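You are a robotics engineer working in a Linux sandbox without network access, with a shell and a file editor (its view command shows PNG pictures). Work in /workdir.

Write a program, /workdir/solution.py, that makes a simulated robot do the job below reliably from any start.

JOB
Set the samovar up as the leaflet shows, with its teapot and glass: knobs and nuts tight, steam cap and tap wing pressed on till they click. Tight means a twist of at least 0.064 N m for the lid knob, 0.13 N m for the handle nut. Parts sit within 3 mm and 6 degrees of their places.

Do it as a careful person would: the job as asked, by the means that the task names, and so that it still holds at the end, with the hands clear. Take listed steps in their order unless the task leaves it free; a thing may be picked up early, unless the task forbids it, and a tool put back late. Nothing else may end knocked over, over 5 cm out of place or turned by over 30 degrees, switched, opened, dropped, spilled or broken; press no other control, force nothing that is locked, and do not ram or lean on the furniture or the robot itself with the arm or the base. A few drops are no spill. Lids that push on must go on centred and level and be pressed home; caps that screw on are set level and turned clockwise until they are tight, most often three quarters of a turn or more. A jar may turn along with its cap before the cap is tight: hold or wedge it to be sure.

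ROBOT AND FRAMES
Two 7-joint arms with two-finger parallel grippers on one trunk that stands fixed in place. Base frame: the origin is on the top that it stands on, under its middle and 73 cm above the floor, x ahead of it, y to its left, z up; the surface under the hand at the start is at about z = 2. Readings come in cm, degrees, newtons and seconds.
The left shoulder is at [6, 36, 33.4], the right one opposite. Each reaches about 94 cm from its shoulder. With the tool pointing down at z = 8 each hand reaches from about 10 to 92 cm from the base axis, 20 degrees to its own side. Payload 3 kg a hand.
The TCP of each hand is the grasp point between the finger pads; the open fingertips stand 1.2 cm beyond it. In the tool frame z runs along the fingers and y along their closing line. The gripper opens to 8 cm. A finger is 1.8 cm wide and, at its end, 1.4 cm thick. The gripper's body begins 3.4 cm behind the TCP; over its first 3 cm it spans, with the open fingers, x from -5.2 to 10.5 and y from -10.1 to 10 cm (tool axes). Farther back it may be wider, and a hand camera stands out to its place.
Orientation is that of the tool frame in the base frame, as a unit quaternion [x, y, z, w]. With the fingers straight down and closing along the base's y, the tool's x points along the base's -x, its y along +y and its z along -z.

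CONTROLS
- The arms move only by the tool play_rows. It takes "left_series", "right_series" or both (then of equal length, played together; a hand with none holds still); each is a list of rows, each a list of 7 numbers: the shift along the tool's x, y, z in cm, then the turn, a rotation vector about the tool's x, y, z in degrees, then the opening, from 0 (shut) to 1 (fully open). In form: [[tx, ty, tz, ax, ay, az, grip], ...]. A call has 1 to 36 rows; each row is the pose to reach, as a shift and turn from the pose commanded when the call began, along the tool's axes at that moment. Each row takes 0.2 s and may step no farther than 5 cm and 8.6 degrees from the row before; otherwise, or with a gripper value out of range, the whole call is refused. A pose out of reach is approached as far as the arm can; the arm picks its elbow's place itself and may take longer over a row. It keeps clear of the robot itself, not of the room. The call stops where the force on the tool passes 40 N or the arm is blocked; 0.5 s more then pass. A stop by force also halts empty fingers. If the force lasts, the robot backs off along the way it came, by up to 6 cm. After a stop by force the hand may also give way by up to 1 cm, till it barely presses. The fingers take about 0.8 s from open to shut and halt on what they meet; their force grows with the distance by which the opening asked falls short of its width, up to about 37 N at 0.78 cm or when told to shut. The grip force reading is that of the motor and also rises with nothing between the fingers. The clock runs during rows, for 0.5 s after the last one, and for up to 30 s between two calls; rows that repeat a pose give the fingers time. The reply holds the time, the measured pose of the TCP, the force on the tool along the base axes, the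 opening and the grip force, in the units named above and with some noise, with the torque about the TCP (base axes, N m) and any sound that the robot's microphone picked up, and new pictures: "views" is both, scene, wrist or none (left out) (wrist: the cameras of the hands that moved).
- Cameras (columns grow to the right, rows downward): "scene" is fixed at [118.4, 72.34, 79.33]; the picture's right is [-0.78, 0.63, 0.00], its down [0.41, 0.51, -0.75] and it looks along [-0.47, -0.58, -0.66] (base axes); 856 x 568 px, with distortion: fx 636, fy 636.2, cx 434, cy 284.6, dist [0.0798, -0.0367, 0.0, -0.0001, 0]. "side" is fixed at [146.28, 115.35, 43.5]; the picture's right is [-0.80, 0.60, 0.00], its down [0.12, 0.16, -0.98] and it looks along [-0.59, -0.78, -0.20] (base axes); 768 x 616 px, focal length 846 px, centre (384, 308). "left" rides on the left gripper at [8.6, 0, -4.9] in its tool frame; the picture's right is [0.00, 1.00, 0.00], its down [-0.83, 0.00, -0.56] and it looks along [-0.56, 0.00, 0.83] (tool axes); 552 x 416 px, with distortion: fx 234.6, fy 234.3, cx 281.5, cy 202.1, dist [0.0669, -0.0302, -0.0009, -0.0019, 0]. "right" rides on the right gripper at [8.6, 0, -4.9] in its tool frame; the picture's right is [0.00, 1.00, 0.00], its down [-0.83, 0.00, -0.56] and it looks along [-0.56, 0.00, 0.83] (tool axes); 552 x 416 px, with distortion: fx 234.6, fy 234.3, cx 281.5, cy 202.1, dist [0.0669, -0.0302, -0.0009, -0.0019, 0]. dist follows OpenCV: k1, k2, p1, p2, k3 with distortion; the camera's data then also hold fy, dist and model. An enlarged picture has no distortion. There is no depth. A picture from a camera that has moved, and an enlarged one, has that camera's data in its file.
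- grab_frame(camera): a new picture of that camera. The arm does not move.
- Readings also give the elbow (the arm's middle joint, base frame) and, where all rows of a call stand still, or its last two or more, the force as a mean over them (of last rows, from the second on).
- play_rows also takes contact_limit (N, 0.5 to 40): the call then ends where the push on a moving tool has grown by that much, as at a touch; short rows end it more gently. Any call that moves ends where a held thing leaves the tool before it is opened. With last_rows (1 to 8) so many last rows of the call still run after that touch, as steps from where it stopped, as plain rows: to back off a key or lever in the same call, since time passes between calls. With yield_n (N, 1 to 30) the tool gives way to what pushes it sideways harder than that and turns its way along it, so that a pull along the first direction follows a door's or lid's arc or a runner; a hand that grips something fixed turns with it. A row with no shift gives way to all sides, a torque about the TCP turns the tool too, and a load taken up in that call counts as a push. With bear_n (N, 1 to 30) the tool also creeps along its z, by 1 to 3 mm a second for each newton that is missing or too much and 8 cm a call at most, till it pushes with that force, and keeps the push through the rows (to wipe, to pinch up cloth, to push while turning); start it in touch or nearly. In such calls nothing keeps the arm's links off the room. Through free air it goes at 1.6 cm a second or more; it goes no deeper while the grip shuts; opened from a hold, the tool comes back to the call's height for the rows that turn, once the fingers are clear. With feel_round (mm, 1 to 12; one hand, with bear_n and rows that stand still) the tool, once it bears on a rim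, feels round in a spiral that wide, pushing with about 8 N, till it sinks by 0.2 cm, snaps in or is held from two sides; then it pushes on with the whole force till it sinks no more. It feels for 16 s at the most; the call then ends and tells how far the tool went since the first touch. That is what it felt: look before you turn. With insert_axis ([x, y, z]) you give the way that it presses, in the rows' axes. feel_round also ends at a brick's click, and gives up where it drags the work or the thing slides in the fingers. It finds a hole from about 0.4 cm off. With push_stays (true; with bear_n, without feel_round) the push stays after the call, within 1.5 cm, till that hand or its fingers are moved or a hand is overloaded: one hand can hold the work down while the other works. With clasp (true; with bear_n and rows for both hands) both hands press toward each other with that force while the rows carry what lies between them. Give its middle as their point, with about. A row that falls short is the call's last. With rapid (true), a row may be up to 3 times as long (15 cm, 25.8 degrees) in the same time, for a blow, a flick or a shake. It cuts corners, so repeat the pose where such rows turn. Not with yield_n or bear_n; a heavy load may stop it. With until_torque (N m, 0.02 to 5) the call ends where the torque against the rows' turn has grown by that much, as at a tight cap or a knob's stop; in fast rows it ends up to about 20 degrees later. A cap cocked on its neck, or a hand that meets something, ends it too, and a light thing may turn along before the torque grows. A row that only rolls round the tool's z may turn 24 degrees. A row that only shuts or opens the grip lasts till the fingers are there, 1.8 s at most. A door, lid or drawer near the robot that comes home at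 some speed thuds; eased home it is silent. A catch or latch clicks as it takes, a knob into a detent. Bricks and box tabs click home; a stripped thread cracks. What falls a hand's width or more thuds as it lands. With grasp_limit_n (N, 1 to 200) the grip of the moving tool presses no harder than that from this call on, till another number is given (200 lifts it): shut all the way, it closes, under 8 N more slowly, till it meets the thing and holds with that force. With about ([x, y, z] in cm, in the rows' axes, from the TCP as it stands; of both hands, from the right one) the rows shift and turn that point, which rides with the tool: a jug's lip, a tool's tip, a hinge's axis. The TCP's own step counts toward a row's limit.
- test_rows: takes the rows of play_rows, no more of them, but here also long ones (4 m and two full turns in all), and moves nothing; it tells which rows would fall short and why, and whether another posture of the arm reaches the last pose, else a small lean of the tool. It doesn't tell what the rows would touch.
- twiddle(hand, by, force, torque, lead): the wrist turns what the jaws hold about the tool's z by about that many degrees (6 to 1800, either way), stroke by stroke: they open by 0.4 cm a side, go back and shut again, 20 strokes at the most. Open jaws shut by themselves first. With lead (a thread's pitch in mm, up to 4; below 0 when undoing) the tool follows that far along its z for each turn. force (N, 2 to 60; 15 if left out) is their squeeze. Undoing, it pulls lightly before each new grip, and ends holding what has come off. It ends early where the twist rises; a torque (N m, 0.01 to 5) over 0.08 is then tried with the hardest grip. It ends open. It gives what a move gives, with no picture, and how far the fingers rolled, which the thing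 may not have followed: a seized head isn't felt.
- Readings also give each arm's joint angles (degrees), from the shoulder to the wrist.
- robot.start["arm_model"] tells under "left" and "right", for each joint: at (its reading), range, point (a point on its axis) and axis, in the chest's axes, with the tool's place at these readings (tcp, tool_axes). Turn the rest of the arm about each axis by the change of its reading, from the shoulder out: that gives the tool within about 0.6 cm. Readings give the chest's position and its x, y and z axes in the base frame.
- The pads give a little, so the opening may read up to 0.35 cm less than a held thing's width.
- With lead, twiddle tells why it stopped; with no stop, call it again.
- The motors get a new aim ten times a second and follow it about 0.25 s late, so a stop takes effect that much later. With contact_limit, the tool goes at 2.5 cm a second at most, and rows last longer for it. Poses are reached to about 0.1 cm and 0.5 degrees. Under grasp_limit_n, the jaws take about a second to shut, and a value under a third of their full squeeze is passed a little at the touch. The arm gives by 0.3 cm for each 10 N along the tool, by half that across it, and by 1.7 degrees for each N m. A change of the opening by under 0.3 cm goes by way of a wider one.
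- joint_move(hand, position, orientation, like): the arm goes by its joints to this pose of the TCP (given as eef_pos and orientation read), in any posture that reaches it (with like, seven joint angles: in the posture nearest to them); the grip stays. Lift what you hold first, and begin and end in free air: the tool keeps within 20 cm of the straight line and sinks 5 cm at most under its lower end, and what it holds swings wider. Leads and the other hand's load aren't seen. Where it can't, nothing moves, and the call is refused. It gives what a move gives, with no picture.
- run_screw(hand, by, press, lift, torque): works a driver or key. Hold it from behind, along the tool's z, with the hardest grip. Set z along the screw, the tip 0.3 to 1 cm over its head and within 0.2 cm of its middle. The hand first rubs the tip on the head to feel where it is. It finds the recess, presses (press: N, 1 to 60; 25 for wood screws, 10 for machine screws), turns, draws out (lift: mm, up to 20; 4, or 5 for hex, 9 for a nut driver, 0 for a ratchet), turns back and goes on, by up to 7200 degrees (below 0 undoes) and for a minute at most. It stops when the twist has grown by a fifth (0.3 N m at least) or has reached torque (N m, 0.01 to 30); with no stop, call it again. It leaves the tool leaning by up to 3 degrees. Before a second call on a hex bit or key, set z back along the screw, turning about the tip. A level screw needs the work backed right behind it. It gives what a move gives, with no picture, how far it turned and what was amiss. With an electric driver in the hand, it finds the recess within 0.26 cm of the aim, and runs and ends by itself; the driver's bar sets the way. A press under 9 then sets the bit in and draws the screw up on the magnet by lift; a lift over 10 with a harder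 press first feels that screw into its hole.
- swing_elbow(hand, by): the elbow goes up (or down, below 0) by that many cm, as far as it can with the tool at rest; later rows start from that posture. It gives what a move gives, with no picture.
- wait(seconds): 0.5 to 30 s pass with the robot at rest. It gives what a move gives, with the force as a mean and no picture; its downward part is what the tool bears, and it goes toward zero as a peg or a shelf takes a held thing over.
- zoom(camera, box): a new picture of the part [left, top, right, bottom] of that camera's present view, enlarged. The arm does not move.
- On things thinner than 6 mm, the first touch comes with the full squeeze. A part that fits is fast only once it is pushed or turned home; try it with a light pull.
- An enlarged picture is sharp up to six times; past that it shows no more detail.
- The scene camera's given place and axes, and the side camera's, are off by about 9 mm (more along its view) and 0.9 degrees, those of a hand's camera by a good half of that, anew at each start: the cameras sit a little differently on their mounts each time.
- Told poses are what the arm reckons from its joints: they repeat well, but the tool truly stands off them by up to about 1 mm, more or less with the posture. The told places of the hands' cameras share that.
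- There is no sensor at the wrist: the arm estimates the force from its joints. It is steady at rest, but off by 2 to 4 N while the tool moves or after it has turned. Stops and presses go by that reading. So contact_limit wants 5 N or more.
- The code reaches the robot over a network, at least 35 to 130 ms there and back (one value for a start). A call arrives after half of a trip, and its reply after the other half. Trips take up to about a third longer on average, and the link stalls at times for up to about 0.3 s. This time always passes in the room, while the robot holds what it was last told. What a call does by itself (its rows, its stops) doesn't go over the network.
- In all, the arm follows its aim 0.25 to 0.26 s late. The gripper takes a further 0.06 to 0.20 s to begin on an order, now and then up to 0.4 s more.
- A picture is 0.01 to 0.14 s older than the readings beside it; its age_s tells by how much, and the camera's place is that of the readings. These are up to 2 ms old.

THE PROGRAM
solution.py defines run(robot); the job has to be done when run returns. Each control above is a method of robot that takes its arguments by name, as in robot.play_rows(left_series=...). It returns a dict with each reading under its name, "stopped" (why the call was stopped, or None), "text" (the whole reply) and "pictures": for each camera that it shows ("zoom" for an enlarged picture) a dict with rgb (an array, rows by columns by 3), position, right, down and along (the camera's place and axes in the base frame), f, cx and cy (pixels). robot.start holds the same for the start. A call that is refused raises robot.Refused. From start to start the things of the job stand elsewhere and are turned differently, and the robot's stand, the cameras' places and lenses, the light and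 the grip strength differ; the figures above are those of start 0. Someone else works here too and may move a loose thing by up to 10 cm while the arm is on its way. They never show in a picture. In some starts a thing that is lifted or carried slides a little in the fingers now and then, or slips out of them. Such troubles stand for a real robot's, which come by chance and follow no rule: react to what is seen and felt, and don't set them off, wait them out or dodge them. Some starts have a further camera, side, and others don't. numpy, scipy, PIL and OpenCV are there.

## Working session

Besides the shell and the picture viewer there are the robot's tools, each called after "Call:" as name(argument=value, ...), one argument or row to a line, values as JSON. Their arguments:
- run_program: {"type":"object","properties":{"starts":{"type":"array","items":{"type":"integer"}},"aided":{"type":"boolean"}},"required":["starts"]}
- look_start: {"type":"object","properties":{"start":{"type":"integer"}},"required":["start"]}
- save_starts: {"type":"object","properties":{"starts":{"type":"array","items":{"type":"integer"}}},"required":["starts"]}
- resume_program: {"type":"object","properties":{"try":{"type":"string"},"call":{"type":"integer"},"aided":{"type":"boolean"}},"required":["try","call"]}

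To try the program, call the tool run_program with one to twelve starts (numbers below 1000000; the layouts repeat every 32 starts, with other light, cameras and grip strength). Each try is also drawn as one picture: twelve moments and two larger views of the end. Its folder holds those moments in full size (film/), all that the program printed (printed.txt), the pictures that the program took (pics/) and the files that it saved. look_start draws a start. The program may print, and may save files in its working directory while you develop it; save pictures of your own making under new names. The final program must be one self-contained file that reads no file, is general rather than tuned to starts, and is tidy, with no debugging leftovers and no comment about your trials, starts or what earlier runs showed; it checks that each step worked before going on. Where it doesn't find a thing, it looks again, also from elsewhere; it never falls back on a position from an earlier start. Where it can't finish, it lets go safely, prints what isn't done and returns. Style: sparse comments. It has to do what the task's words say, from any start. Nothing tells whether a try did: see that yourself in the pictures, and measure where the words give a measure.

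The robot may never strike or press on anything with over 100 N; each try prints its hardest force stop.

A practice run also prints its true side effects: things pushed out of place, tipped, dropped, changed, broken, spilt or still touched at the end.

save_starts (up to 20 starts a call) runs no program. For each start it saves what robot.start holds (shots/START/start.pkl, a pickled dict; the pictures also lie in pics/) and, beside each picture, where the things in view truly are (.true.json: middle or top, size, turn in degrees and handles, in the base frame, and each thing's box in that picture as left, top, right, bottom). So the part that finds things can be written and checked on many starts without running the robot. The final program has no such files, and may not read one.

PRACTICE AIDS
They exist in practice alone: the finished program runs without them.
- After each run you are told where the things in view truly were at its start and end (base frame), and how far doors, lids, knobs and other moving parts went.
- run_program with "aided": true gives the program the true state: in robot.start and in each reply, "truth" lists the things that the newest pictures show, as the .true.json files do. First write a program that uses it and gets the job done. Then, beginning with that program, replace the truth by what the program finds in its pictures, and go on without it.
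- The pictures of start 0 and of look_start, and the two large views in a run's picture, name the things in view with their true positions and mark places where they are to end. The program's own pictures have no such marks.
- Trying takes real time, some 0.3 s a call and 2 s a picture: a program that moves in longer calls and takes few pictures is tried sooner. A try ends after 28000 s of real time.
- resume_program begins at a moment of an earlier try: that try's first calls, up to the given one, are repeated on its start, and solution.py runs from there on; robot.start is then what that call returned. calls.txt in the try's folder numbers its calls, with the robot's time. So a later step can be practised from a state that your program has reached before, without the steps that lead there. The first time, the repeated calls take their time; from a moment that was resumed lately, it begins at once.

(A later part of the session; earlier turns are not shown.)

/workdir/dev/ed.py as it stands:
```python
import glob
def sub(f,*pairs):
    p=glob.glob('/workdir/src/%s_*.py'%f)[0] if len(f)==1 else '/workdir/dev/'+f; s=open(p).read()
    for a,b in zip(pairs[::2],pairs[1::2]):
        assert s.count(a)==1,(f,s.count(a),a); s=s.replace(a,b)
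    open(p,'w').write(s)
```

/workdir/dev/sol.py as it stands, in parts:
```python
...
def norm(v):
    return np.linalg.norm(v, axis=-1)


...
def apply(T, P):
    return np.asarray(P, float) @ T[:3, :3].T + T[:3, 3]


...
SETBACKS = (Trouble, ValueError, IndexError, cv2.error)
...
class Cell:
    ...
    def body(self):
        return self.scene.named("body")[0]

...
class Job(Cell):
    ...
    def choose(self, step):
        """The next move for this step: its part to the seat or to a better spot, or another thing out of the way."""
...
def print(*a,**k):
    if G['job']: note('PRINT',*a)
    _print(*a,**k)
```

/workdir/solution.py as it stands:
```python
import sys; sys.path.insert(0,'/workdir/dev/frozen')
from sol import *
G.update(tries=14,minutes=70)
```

View /workdir/runs/036_start45/film.png

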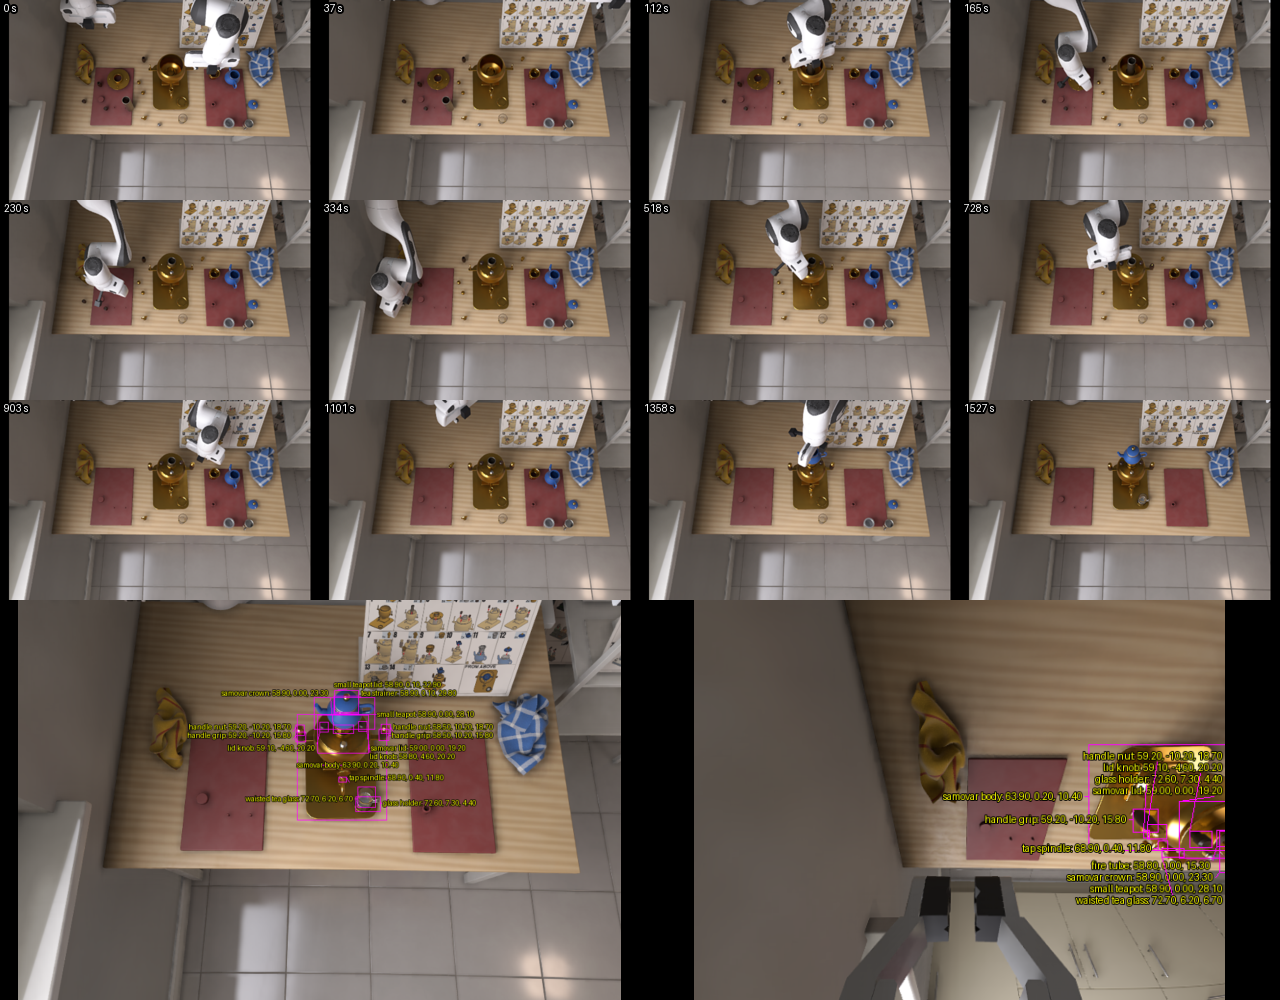

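```bash
cd /workdir; cat src/a_head.py src/e_vision.py src/i_find.py; cat dev/build.py
```

```text
"""Assembles the samovar, its teapot and its glass in the order of the leaflet. Units: cm, degrees, newtons."""
import collections
import contextlib
import copy
import functools
import itertools

import cv2
import numpy as np
from scipy.spatial import ConvexHull, cKDTree
from scipy.spatial.transform import Rotation

HANDS = ("right", "left")
UP = np.array([0.0, 0.0, 1.0])
DOWN = np.diag([-1.0, 1.0, -1.0])


# ---------------------------------------------------------------- geometry

def unit(v):
    v = np.asarray(v, float)
    return v / np.maximum(np.linalg.norm(v, axis=-1, keepdims=True), 1e-9)


def dot(a, b):
    return (a * b).sum(-1)


def norm(v):
    return np.linalg.norm(v, axis=-1)


def wrap(degrees):
    return (degrees + 180) % 360 - 180


def rot(axis, degrees):
    axis = np.eye(3)["xyz".index(axis)] if isinstance(axis, str) else unit(axis)
    K, a = np.cross(np.eye(3), axis), np.radians(degrees)[..., None, None]
    return np.eye(3) + np.sin(a) * K + (1 - np.cos(a)) * (K @ K)


def rotvec(R):
    return np.degrees(Rotation.from_matrix(R).as_rotvec())


def pose(R=None, p=(0, 0, 0)):
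    R = np.eye(3) if R is None else R
    T = np.zeros(np.broadcast_shapes(R.shape[:-2], np.shape(p)[:-1]) + (4, 4))
    T[..., :3, :3], T[..., :3, 3], T[..., 3, 3] = R, p, 1
    return T


def shifted(T, d):
    return pose(T[..., :3, :3], T[..., :3, 3] + d)


def inv(T):
    return np.linalg.inv(T)


def apply(T, P):
    return np.asarray(P, float) @ T[:3, :3].T + T[:3, 3]


def angle(a, b):
    return np.degrees(np.arccos(np.clip(dot(unit(a), unit(b)), -1, 1)))


def tilt(T):
    return angle(T[:3, 2], UP)


def heading(v):
    return np.degrees(np.arctan2(v[1], v[0]))


def level(degrees):
    a = np.radians(degrees)
    return np.stack([np.cos(a), np.sin(a), np.zeros_like(a)], -1)


def align(a, b):
    """The least rotation that takes direction a to direction b."""
    axis = np.cross(a, b)
    return rot(axis if norm(axis) > 1e-9 else np.cross(a, [0.6, 0.8, 0.01]), angle(a, b))


def along_line(points, step):
    """Evenly spread points on a polyline, with its direction at each."""
    points = np.asarray(points, float)
    legs = np.diff(points, axis=0)
    ends = np.cumsum(norm(legs))
    count = max(1, round(ends[-1] / step))
    s = (np.arange(count) + 0.5) * ends[-1] / count
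    i = np.searchsorted(ends, s)
    return points[i + 1] - unit(legs)[i] * (ends[i] - s)[:, None], unit(legs)[i]


def grid(*axes):
    return np.stack(np.meshgrid(*axes, indexing="ij"), -1).reshape(-1, len(axes)).astype(float)
# ---------------------------------------------------------------- pictures and edge fitting

class View:
    """An undistorted picture with its camera's pose."""

    def __init__(self, picture, camera=None):
        rgb, self.f = picture["rgb"], picture["f"]
        self.centre = np.array([picture["cx"], picture["cy"]]) - 0.5
        if "dist" in picture:
            K = np.array([[self.f, 0, self.centre[0]], [0, self.f, self.centre[1]], [0, 0, 1]])
            rgb = cv2.undistort(rgb, K + np.diag([0, picture["fy"] - self.f, 0]), np.array(picture["dist"], float), None, K)
        self.rgb, self.size = rgb, np.array(rgb.shape[1::-1])
        self.camera = told_camera(picture) if camera is None else camera
        self.fingers = []

    @property
    def eye(self):
        return self.camera[:3, 3]

    def project(self, P):
        Q = (P - self.eye) @ self.camera[:3, :3]
        return Q[..., :2] * (self.f / np.maximum(Q[..., 2:], 0.1)) + self.centre

    def shows(self, uv, margin=3):
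        return ((uv >= margin) & (uv <= self.size - 1 - margin)).all(-1)

    def scale(self, point):
        return self.f / max((point - self.eye) @ self.camera[:3, 2], 3.0)

    def colours(self, P):
        """Logarithmic colour at each point; NaN outside the picture."""
        uv = self.project(P)
        u, v = np.moveaxis(np.clip(uv + 0.5, 0, self.size - 1).astype(int), -1, 0)
        return np.where(self.shows(uv, 0)[..., None], np.log(self.rgb[v, u].astype(np.float32) + 4), np.float32("nan"))

    def profiles(self, uv, normals, reach):
        """Strength of edges that run across each normal, at each pixel along it."""
        low, high = np.maximum(uv.min(0) - reach - 4, 0).astype(int), (uv.max(0) + reach + 6).astype(int)
        at = (uv[:, None] - low + normals[:, None] * np.arange(-reach, reach + 1)[:, None]).astype(np.float32)
        slopes = gradients(self.rgb[low[1]:high[1], low[0]:high[0]])
        gx, gy = (cv2.remap(g, at[..., 0], at[..., 1], cv2.INTER_LINEAR) for g in slopes)
        nx, ny = normals[:, 0, None, None], normals[:, 1, None, None]
        return np.maximum(norm(gx * nx + gy * ny) - 1.3 * norm(gy * nx - gx * ny), 0)


def gradients(rgb):
    tone = cv2.GaussianBlur(np.log(rgb.astype(np.float32) + 25), (0, 0), 0.8)
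    return cv2.Scharr(tone, -1, 1, 0, scale=1 / 32), cv2.Scharr(tone, -1, 0, 1, scale=1 / 32)


def told_camera(picture):
    axes = np.c_[picture["right"], picture["down"], picture["along"]]
    return pose(Rotation.from_matrix(axes).as_matrix(), picture["position"])


def sight(view, shape, T, others=(), spacing=5):
    """The edges of a shape at T that the view shows past the other things, in the base frame."""
    step = max(spacing / view.scale(apply(T, shape.middle)), shape.radius / 90)
    P, D = shape.edges(apply(inv(T), view.eye), step)
    P, D = apply(T, P), D @ T[:3, :3].T
    seen = view.shows(view.project(P))
    for other, place in [*others, *view.fingers]:
        if not other.clear and seen.any():
            back = inv(place)
            seen[seen] = ~other.hides(apply(back, P[seen]), apply(back, view.eye))
    return P[seen], D[seen]


class Match:
    """The picture's edges near a model's edges, and how a small motion about the pivot shifts the model's."""

    def __init__(self, view, P, D, pivot, reach):
        self.scale = view.scale(P.mean(0))
        self.reach = int(np.clip(reach * self.scale, 4, 90)) + 2
        uv = view.project(P)
        normals = unit(view.project(P + 0.01 * D) - uv)[:, ::-1] * [1, -1]
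        pull = np.stack([dot(view.project(P + 0.01 * e) - uv, normals) for e in np.eye(3)], 1) * 100
        self.J = np.c_[pull, np.radians(np.cross(P - pivot, pull))]
        g = view.profiles(uv, normals, self.reach)
        before, here, after = g[:, :-2], g[:, 1:-1], g[:, 2:]
        self.ridge = np.where((here >= before) & (here > after), np.maximum(here - 0.004, 0) / (here + 0.035), 0)
        rows, best = np.arange(len(g))[:, None], np.argsort(-self.ridge, 1)[:, :6]
        fine = (after - before) / np.maximum(2 * (2 * here - before - after), 1e-6)
        self.offsets = best + 1 - self.reach + np.clip(fine[rows, best], -0.5, 0.5)
        self.strength = self.ridge[rows, best]

    def votes(self, motions, blur):
        width = max(blur * self.scale, 1.0)
        s = np.arange(-self.reach, self.reach + 1)
        field = (self.strength[..., None] ** 2 * np.exp(-0.5 * ((s - self.offsets[..., None]) / width) ** 2)).max(1)
        some = np.arange(0, len(field), 1 + len(field) // 300)
        at = np.clip(self.J[some] @ motions.T + self.reach + 0.5, 0, 2 * self.reach).astype(int)
        return field[some[:, None], at].mean(0) * len(field)

    def equations(self, motion, blur):
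        width = max(blur * self.scale, 0.9)
        residual = self.offsets - (self.J @ motion)[:, None]
        w = self.strength ** 2 * np.exp(-0.5 * (residual / width) ** 2)
        w /= (w.sum(1, keepdims=True) + 0.25) * width ** 2
        return self.J.T @ (self.J * w.sum(1)[:, None]), self.J.T @ (w * self.offsets).sum(1)

    def support(self, motion):
        residual = self.offsets - (self.J @ motion)[:, None]
        return (self.strength * np.exp(-0.5 * (residual / max(0.035 * self.scale, 1.0)) ** 2)).max(1)


def freedom(shift, turn=0.0, axes=np.eye(3)):
    """Likely motions as columns: so far along and so many degrees about each of the axes."""
    sizes = np.r_[np.broadcast_to(shift, 3), np.broadcast_to(turn, 3)]
    return (np.kron(np.eye(2), axes) * sizes)[:, sizes > 0]


def fit(members, T, views, free, reach, others=(), rounds=3):
    """Moves a rigid group of (shape, pose within the group) onto the views' edges. Gives the pose and its support."""
    support = 0.0
    pivot = apply(T @ members[0][1], members[0][0].middle)
    gone = np.zeros(free.shape[1])
    for turn in range(rounds):
        placed = [(shape, T @ place) for shape, place in members]
        matches = []
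        for view in views:
            P, D = map(np.vstack, zip(*[sight(view, *m, [*others, *(o for o in placed if o is not m)]) for m in placed]))
            if len(P) > 10:
                matches.append(Match(view, P, D, pivot, reach))
        if not matches:
            return T, 0.0
        x, blur = np.zeros(free.shape[1]), reach / 2
        if turn == 0:
            tries = np.random.default_rng(0).normal(size=(2500, len(x))) * np.linspace(0, 1, 2500)[:, None] ** 0.3
            blur = reach / 6
            x = tries[np.argmax(sum(m.votes(tries @ free.T, blur) for m in matches) * (1 - 0.004 * dot(tries, tries)))]
        for width in np.geomspace(min(blur, 0.1), 0.022, 14):
            A, b = map(sum, zip(*[m.equations(free @ x, width) for m in matches]))
            x = np.linalg.solve(free.T @ A @ free / 20 + np.eye(len(x)), free.T @ b / 20 - gone)
        gone += x
        motion = free @ x
        support = np.concatenate([m.support(motion) for m in matches]).mean()
        R = Rotation.from_rotvec(motion[3:], degrees=True).as_matrix()
        T = pose(R, pivot + motion[:3] - R @ pivot) @ T
        pivot = pivot + motion[:3]
        reach = max(reach / 3, 0.12)
    return T, support


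def best_of(fits):
    return max(fits, key=lambda found: found[1])


def alone(shape):
    return [(shape, np.eye(4))]


def fingers(tool, gap):
    return [(FINGER, tool @ pose(rot("z", a)) @ pose(p=(0, gap / 2, 0))) for a in (0, 180)]
# ---------------------------------------------------------------- finding things

BY_SIZE = [["teapot", "lid", "tube"], ["crown", "potlid", "strainer", "holder", "glass"],
           ["grip", "wing", "spindle", "knob", "nut", "cap"]]
REDNESS, YELLOWNESS = np.float32([1, -2, 1]), np.float32([0, 1, -1])
TINTS = {**dict.fromkeys(SHAPES, (-0.1, 0.45)), **dict.fromkeys(["teapot", "potlid"], (-1.5, -0.15)),
         **dict.fromkeys(["body", "lid", "crown", "wing", "spindle", "nut"], (0.65, 2.5))}


def middle_value(stack):
    """The median along the first axis, leaving out NaN."""
    stack = np.sort(stack, 0)
    return np.take_along_axis(stack, np.isfinite(stack).sum(0, keepdims=True) // 2, 0)[0]


@functools.lru_cache(None)
def template(shape, solids, direction):
    P, D = shape.edges(shape.middle + 42 * unit(direction), shape.radius / 9, solids)
    some = np.linspace(0, len(P) - 1, min(len(P), 40)).astype(int)
    return P[some] - shape.middle, D[some]


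class EdgeMap:
    """How much better than by chance a view bears out an edge of each direction at each spot."""

    def __init__(self, view, point):
        self.view = view
        shrink = min(1.0, 11 / view.scale(point))
        gx, gy = gradients(cv2.resize(view.rgb, None, fx=shrink, fy=shrink, interpolation=cv2.INTER_AREA))
        a, b = dot(gx, gx) - dot(gy, gy), 2 * dot(gx, gy)
        slope, normal = np.sqrt(np.hypot(a, b)), np.arctan2(b, a) / 2
        v, u = np.indices(slope.shape, np.float32)
        beside = [cv2.remap(slope, u + s * np.cos(normal), v + s * np.sin(normal), cv2.INTER_LINEAR) for s in (1, -1)]
        grain = 0.002 + 2 * float(np.median(slope[::4, ::4]))
        ridge = np.where(slope >= np.maximum(*beside), np.maximum(slope - grain, 0) / (slope + 0.015), 0)
        layers = []
        for k in range(8):
            near = cv2.dilate(ridge * (np.abs(np.cos(normal - k * np.pi / 8)) > 0.945), np.ones((3, 3), np.uint8))
            near = cv2.resize(np.maximum(near, 0.6 * cv2.dilate(near, np.ones((3, 3), np.uint8))), None, fx=0.5, fy=0.5)
            layers.append(near - cv2.blur(near, (11, 11)))
        self.layers = (100 * np.stack(layers, -1)).astype(np.int8)
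        self.shrink, self.strong = shrink / 2, self.layers.max(-1) > 33
        self.open = np.pad(np.ones(np.array(self.layers.shape[:2]) - 2, np.uint8), 1)
        for shape, T in view.fingers:
            self.cover(shape, T)

    def cells(self, P, offsets=np.zeros((1, 3))):
        """The flat index of the cell that shows each point, moved by each offset."""
        view, (rows, columns) = self.view, self.open.shape
        lens = view.camera[:3, :3] @ np.c_[np.r_[np.eye(2) * view.f, [view.centre + 0.5]] * self.shrink, UP]
        u, v, w = (np.add.outer(a, b) for a, b in zip(np.float32(offsets @ lens).T, np.float32((P - view.eye) @ lens).T))
        return (v / w).clip(0, rows - 1).astype(np.int32) * columns + (u / w).clip(0, columns - 1).astype(np.int32)

    def cover(self, shape, T):
        """Takes a known thing out of the picture."""
        for solid, hull in zip(shape.solids, shape.hulls):
            outline = cv2.convexHull((self.view.project(apply(T, hull.points[hull.vertices])) * self.shrink).round().astype(np.int32))
            if solid is not getattr(shape, "sheet", None):
                cv2.fillConvexPoly(self.open, outline, 0)
            cv2.polylines(self.open, [outline], True, 0, 2)
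        self.layers *= self.open[..., None].view(np.int8)

    def busy(self, P):
        density = cv2.blur(self.strong * self.open * np.float32(1), (23, 23))
        cells = self.cells(P)[0]
        return (density.take(cells) > 0.07) * self.open.take(cells), self.open.take(cells)

    def agreement(self, shape, solids, R, middles):
        """For the shape's middle at each place: the evidence for its outline, and how much of that is in sight."""
        sums = np.zeros((2, len(middles)))
        inside = np.flatnonzero(self.view.shows(self.view.project(middles), -20))
        directions = np.round(4 * unit(self.view.eye - middles[inside]) @ R).astype(int)
        _, firsts, group = np.unique(directions @ [81, 9, 1], return_index=True, return_inverse=True)
        for k, first in enumerate(firsts):
            P, D = (A @ R.T for A in template(shape, solids, tuple(directions[first])))
            some = inside[group == k]
            run = self.view.project(middles[some[0]] + P + 0.01 * D) - self.view.project(middles[some[0]] + P)
            layer = np.round(np.arctan2(run[:, 0], -run[:, 1]) * 8 / np.pi).astype(np.int32) % 8
            cells = self.cells(middles[some], P)
            sums[:, some] = self.layers.take(cells * 8 + layer[:, None]).sum(0) / 100, self.open.take(cells).sum(0)
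        return sums / 40


def leanings(tilts, step, span=360):
    return [rot(level(turn), tilt) for tilt in tilts for turn in np.arange(0.0, span, step)]


class Finder:
    """Searches views of a part of the table for the things that the scene lacks."""

    def __init__(self, scene, views, low, high):
        self.scene, self.hints = scene, []
        self.spots = grid(np.arange(low[0], min(high[0], TABLE_EDGE + 2), 0.35), np.arange(low[1], high[1], 0.35), [TABLE + 1.5])
        self.maps = [EdgeMap(v, v.eye + v.camera[:3, 2] * (TABLE - v.eye[2]) / min(v.camera[2, 2], -0.3)) for v in views]
        self.cover(scene.things)

    def cover(self, things):
        for edges, thing in itertools.product(self.maps, things):
            edges.cover(thing.shape, thing.T)
        busy, seen = np.sum([edges.busy(self.spots) for edges in self.maps], 0)
        self.busy = self.spots[busy > 0.55 * seen]

    def score(self, shape, solids, R, middles):
        evidence, seen = sum(edges.agreement(shape, solids, R, middles) for edges in self.maps)
        return evidence / (seen + 0.6)

    def resting(self, shape, R, spots):
        """The shape's middle where it would rest over each spot."""
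        if isinstance(shape, Deck):
            return spots * [1, 1, 0] + UP * TABLE + shape.middle
        P = (shape.cloud - shape.middle) @ R.T
        feet = P[np.unique((P @ (0.12 * level(np.arange(0, 360, 45.0)) - UP).T).argmax(0))]
        return np.c_[spots[:, :2], (self.scene.ground(spots[:, None] + feet) - feet[:, 2]).max(1)]

    def guesses(self, name, stage, spots, count):
        shape, found = SHAPES[name], []
        solids = shape.solids if name == "wing" else shape.core
        for R, spin in itertools.product(attitudes(name, stage), range(0, 180, 30 if name == "wing" else 180)):
            R = R @ rot("z", spin)
            middles = self.resting(shape, R, spots)
            scores = self.score(shape, solids, R, middles)
            for _ in range(min(count, len(scores))):
                i = scores.argmax()
                found.append((scores[i], R, middles[i]))
                scores[norm(middles - middles[i]) < 1.5] = -1
        kept = []
        for score, R, middle in sorted(found, key=lambda f: -f[0]):
            if len(kept) < count and not any(norm(middle - m) < 1.5 and angle(R[:, 2], S[:, 2]) < 40 for _, S, m in kept):
                kept.append((score, R, middle))
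        return [self.weigh(Thing(name, pose(R, middle - R @ shape.middle))) for score, R, middle in kept if score > 0.05]

    def spun(self, shape, T):
        turns = rot("z", np.arange(0, 360, min(6, 35 / shape.radius)))
        middle = apply(T, [shape.middle])
        return T @ pose(max(turns, key=lambda R: self.score(shape, shape.trim, T[:3, :3] @ R, middle)[0]))

    def showing(self, thing):
        """For each place that was looked from, the view that shows the most of the thing."""
        cloud, best = thing.cloud[::7], {}
        for share, view in sorted(((m.open.take(m.cells(cloud)).mean(), m.view) for m in self.maps), key=lambda s: s[0]):
            if share > 0.35:
                best[tuple(view.eye.round())] = view
        return list(best.values())

    def weigh(self, thing):
        """Fits a guess to the views and notes how credible it is."""
        shape = thing.shape
        if shape.trim:
            thing.T = self.spun(shape, thing.T)
        views = self.showing(thing)
        free = freedom([0.2, 0.2, 0], [0, 0, 1]) if thing.name == "body" else freedom(0.22, [6, 6, 4 * bool(shape.trim)], thing.T[:3, :3])
        thing.T, support = fit(alone(shape), thing.T, views, free, 0.7, self.scene.others())
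        thing.credit = 0.0
        if support and thing.middle[0] < TABLE_EDGE + 1.5:
            tint = middle_value(np.concatenate([view.colours(thing.cloud) for view in views]) @ YELLOWNESS)
            score = self.score(shape, shape.solids, thing.T[:3, :3], thing.middle[None])[0]
            thing.credit = support + score - abs(tint - np.clip(tint, *TINTS[thing.name]))
        return thing

    def shaken(self, thing):
        """The most credible pose near a doubtful one, for things that lean on others or hang over an edge."""
        middle = pose(p=thing.shape.middle)
        for size in (22, 15, 9):
            if 0.3 < thing.credit < 0.7 and thing.loose:
                poses = [thing.T @ middle @ pose(rot(axis, turn)) @ inv(middle) for axis in "xyz" for turn in (size, -size)]
                poses += [shifted(thing.T, UP * rise / 24) for rise in (size, -size)]
                thing = max([thing, *(self.weigh(Thing(thing.name, T)) for T in poses)], key=lambda t: t.credit)
        return thing

    def second_thoughts(self, thing):
        """The most credible of all the ways that the thing could rest in about its place."""
        spots = self.spots[norm(self.spots[:, :2] - thing.middle[:2]) < 1.5]
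        rivals = [g for stage in (1, 2) if thing.credit < 0.75 and thing.loose for g in self.guesses(thing.name, stage, spots, stage)]
        thing = max([thing, *rivals], key=lambda t: t.credit - 0.02 * (t is not thing))
        rivals = [self.weigh(Thing(thing.name, thing.T @ thing.shape.flip))] if thing.tilt > 45 else []
        return max([thing, *rivals], key=lambda t: t.credit)

    def search(self, names):
        """Adds to the scene those of the named things that it lacks and the views show."""
        guesses = []
        for stage, enough in enumerate((0.6, 0.6, 0.5)):
            for name in filter(self.scene.lacks, names):
                spots = self.spots if SHAPES[name].radius > 7.5 else self.busy
                guesses += self.guesses(name, stage, spots, self.scene.lacks(name) + 2 + stage)
            found = []
            for thing in sorted(guesses, key=lambda t: -t.credit):
                if stage == 2 and self.scene.lacks(thing.name) and not self.scene.taken(thing):
                    thing = self.shaken(thing)
                if thing.credit > enough and self.scene.lacks(thing.name) and not self.scene.taken(thing):
                    found.append(self.second_thoughts(thing))
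                    self.scene.things.append(found[-1])
            if found:
                self.cover(found)
        self.hints += [t for t in guesses if self.scene.lacks(t.name) and t.credit > 0.25 and not self.scene.taken(t)]


def attitudes(name, stage):
    """The ways that a thing may rest: upright, then leaning, then lying or upside down."""
    step = 360 / np.ceil(7 * SHAPES[name].radius + 8)
    lying = leanings({"lid": [], "wing": [100, 125], "potlid": [130]}.get(name, [90]), step, 180 if name in REVERSIBLE else 360)
    return [[np.eye(3)], leanings([9], 60) + leanings([18], 36), lying + [DOWN] * (name not in REVERSIBLE)][stage]


def find_mats(views):
    P = grid(np.arange(40, 96, 0.25), np.arange(-64, 64, 0.25), [MAT]).reshape(224, 512, 3)
    red = middle_value([view.colours(P) @ REDNESS for view in views]) > 0.3
    _, labels, stats, _ = cv2.connectedComponentsWithStats(cv2.morphologyEx(np.uint8(red), cv2.MORPH_OPEN, np.ones((7, 7))))
    patches = [P[labels == k][:, :2] for k in np.argsort(-stats[1:, cv2.CC_STAT_AREA])[:2] + 1]
    for name, patch in zip(("peg mat", "cup mat"), sorted(patches, key=lambda p: p[:, 1].mean())):
        centre, (a, b), turn = cv2.minAreaRect(np.float32(patch))
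        T = pose(rot("z", wrap(2 * turn + 180 * (a < b)) / 2), (*centre, TABLE))
        yield Thing(name, fit(alone(SHAPES[name]), T, views, freedom([0.5, 0.4, 0], [0, 0, 1.5]), 1.2)[0])


def find_wall(views, mat):
    """The wall stands just beyond the table's right edge."""
    across = np.arange(-72, mat.T[1, 3] - 13, 0.25)
    P = grid(np.arange(66, 86, 0.5), across, [TABLE]).reshape(-1, len(across), 3)
    tint = middle_value(middle_value([view.colours(P) @ YELLOWNESS for view in views]))
    return across[np.nan_to_num(tint[2:] - tint[:-2]).argmax() + 1] - 1.2


def true_up(arms, views, scene):
    """Turns each camera about its TCP and shifts the mats and the body till all views of them agree."""
    for reach in (0.5, 0.25):
        matches = []
        for (i, thing), view in itertools.product(enumerate(scene.things), views):
            P, D = sight(view, thing.shape, thing.T, scene.others(thing), 7)
            if len(P) > 10:
                B = np.zeros((6, 2 + len(scene.things), 3))
                B[3:, arms.index(view.arm)] = 0.4 * view.tool[:3, :3]
                B[:, 2 + i] = freedom([0.3, 0.3, 0], [0, 0, 0.5])
                B[:3, 2 + i, 2] = np.radians(0.5) * np.cross(UP, view.tool[:3, 3] - thing.middle)
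                matches.append((Match(view, P, D, view.tool[:3, 3], reach), B.reshape(6, -1)))
        x = np.zeros(6 + 3 * len(scene.things))
        for width in np.geomspace(reach / 2, 0.06, 8):
            terms = [(B, *match.equations(B @ x, width)) for match, B in matches]
            x = np.linalg.solve(20 * np.eye(len(x)) + sum(B.T @ A @ B for B, A, _ in terms), sum(B.T @ b for B, _, b in terms))
        for arm, turn in zip(arms, x.reshape(-1, 3)):
            arm.mount = pose(rot(turn, -0.4 * norm(turn))) @ arm.mount
        for thing, (dx, dy, turn) in zip(scene.things, x.reshape(-1, 3)[2:]):
            thing.T = shifted(thing.T @ pose(rot("z", 0.5 * turn)), [0.3 * dx, 0.3 * dy, 0])
        for view in views:
            view.camera = view.tool @ view.arm.mount
import glob,re,sys
def raw(): return '\n\n'.join(open(f).read() for f in sorted(glob.glob('/workdir/src/*.py')))
def source(): return raw().replace('= Job(robot), list','= robot.start["clock"] or Job(robot), list')+'\n\n'+open('/workdir/dev/hooks.py').read()
def final():
    s=raw().replace('        if not job.sweeps:  #DBG\n    ','')
    return ''.join(l for l in s.splitlines(True) if not l.rstrip().endswith('#DBG'))
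if __name__=='__main__':
    if sys.argv[1:]==['final']: open('/workdir/solution.py','w').write(final())
    else:
        open('/workdir/dev/frozen/sol.py','w').write(source())
        open('/workdir/solution.py','w').write("import sys; sys.path.insert(0,'/workdir/dev/frozen')\nfrom sol import *\nG.update(%s)\n"%','.join(sys.argv[1:]))
```

```bash
cd /workdir/dev; python - <<'EOF'
from ed import sub
sub('k','''    def homing(self):
        """A plan that slides the samovar back if it was shifted by more than a little."""
        middles = [[0, 0, 0], [5, 0, 0]]
        if norm(apply(self.body.T, middles) - apply(self.home, middles)).max() < 4.4:
            return None
        met''','''    def strayed(self):
        middles = [[0, 0, 0], [5, 0, 0]]
        return norm(apply(self.body.T, middles) - apply(self.home, middles)).max() > 4.4

    def homing(self):
        """A plan that slides the samovar back to where it stood."""
        met''',
'plan = self.homing() if fitted else self.choose(step)','plan = self.strayed() and self.homing() if fitted else self.choose(step)',
'''            left.pop(0)
    except Trouble as trouble:''','''            left.pop(0)
        print("Not done: sliding the samovar back." if job.strayed() else "The samovar is set up.")
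    except SETBACKS as trouble:''')
EOF
python build.py tries=16 minutes=80; (timeout 560 python mock.py 8 2>&1 | cut -c1-200 | tail -5)
```

```text
8 63s sim 733 calls 412 jm 33: knob(0>0) r5 p-15; knob(0>0) r6 p-30; grip r2 p-6 10s; body(0>0) l8 p0; LOOK[-2.  3. 14.]; nut(0>0) r4 p-15 
```

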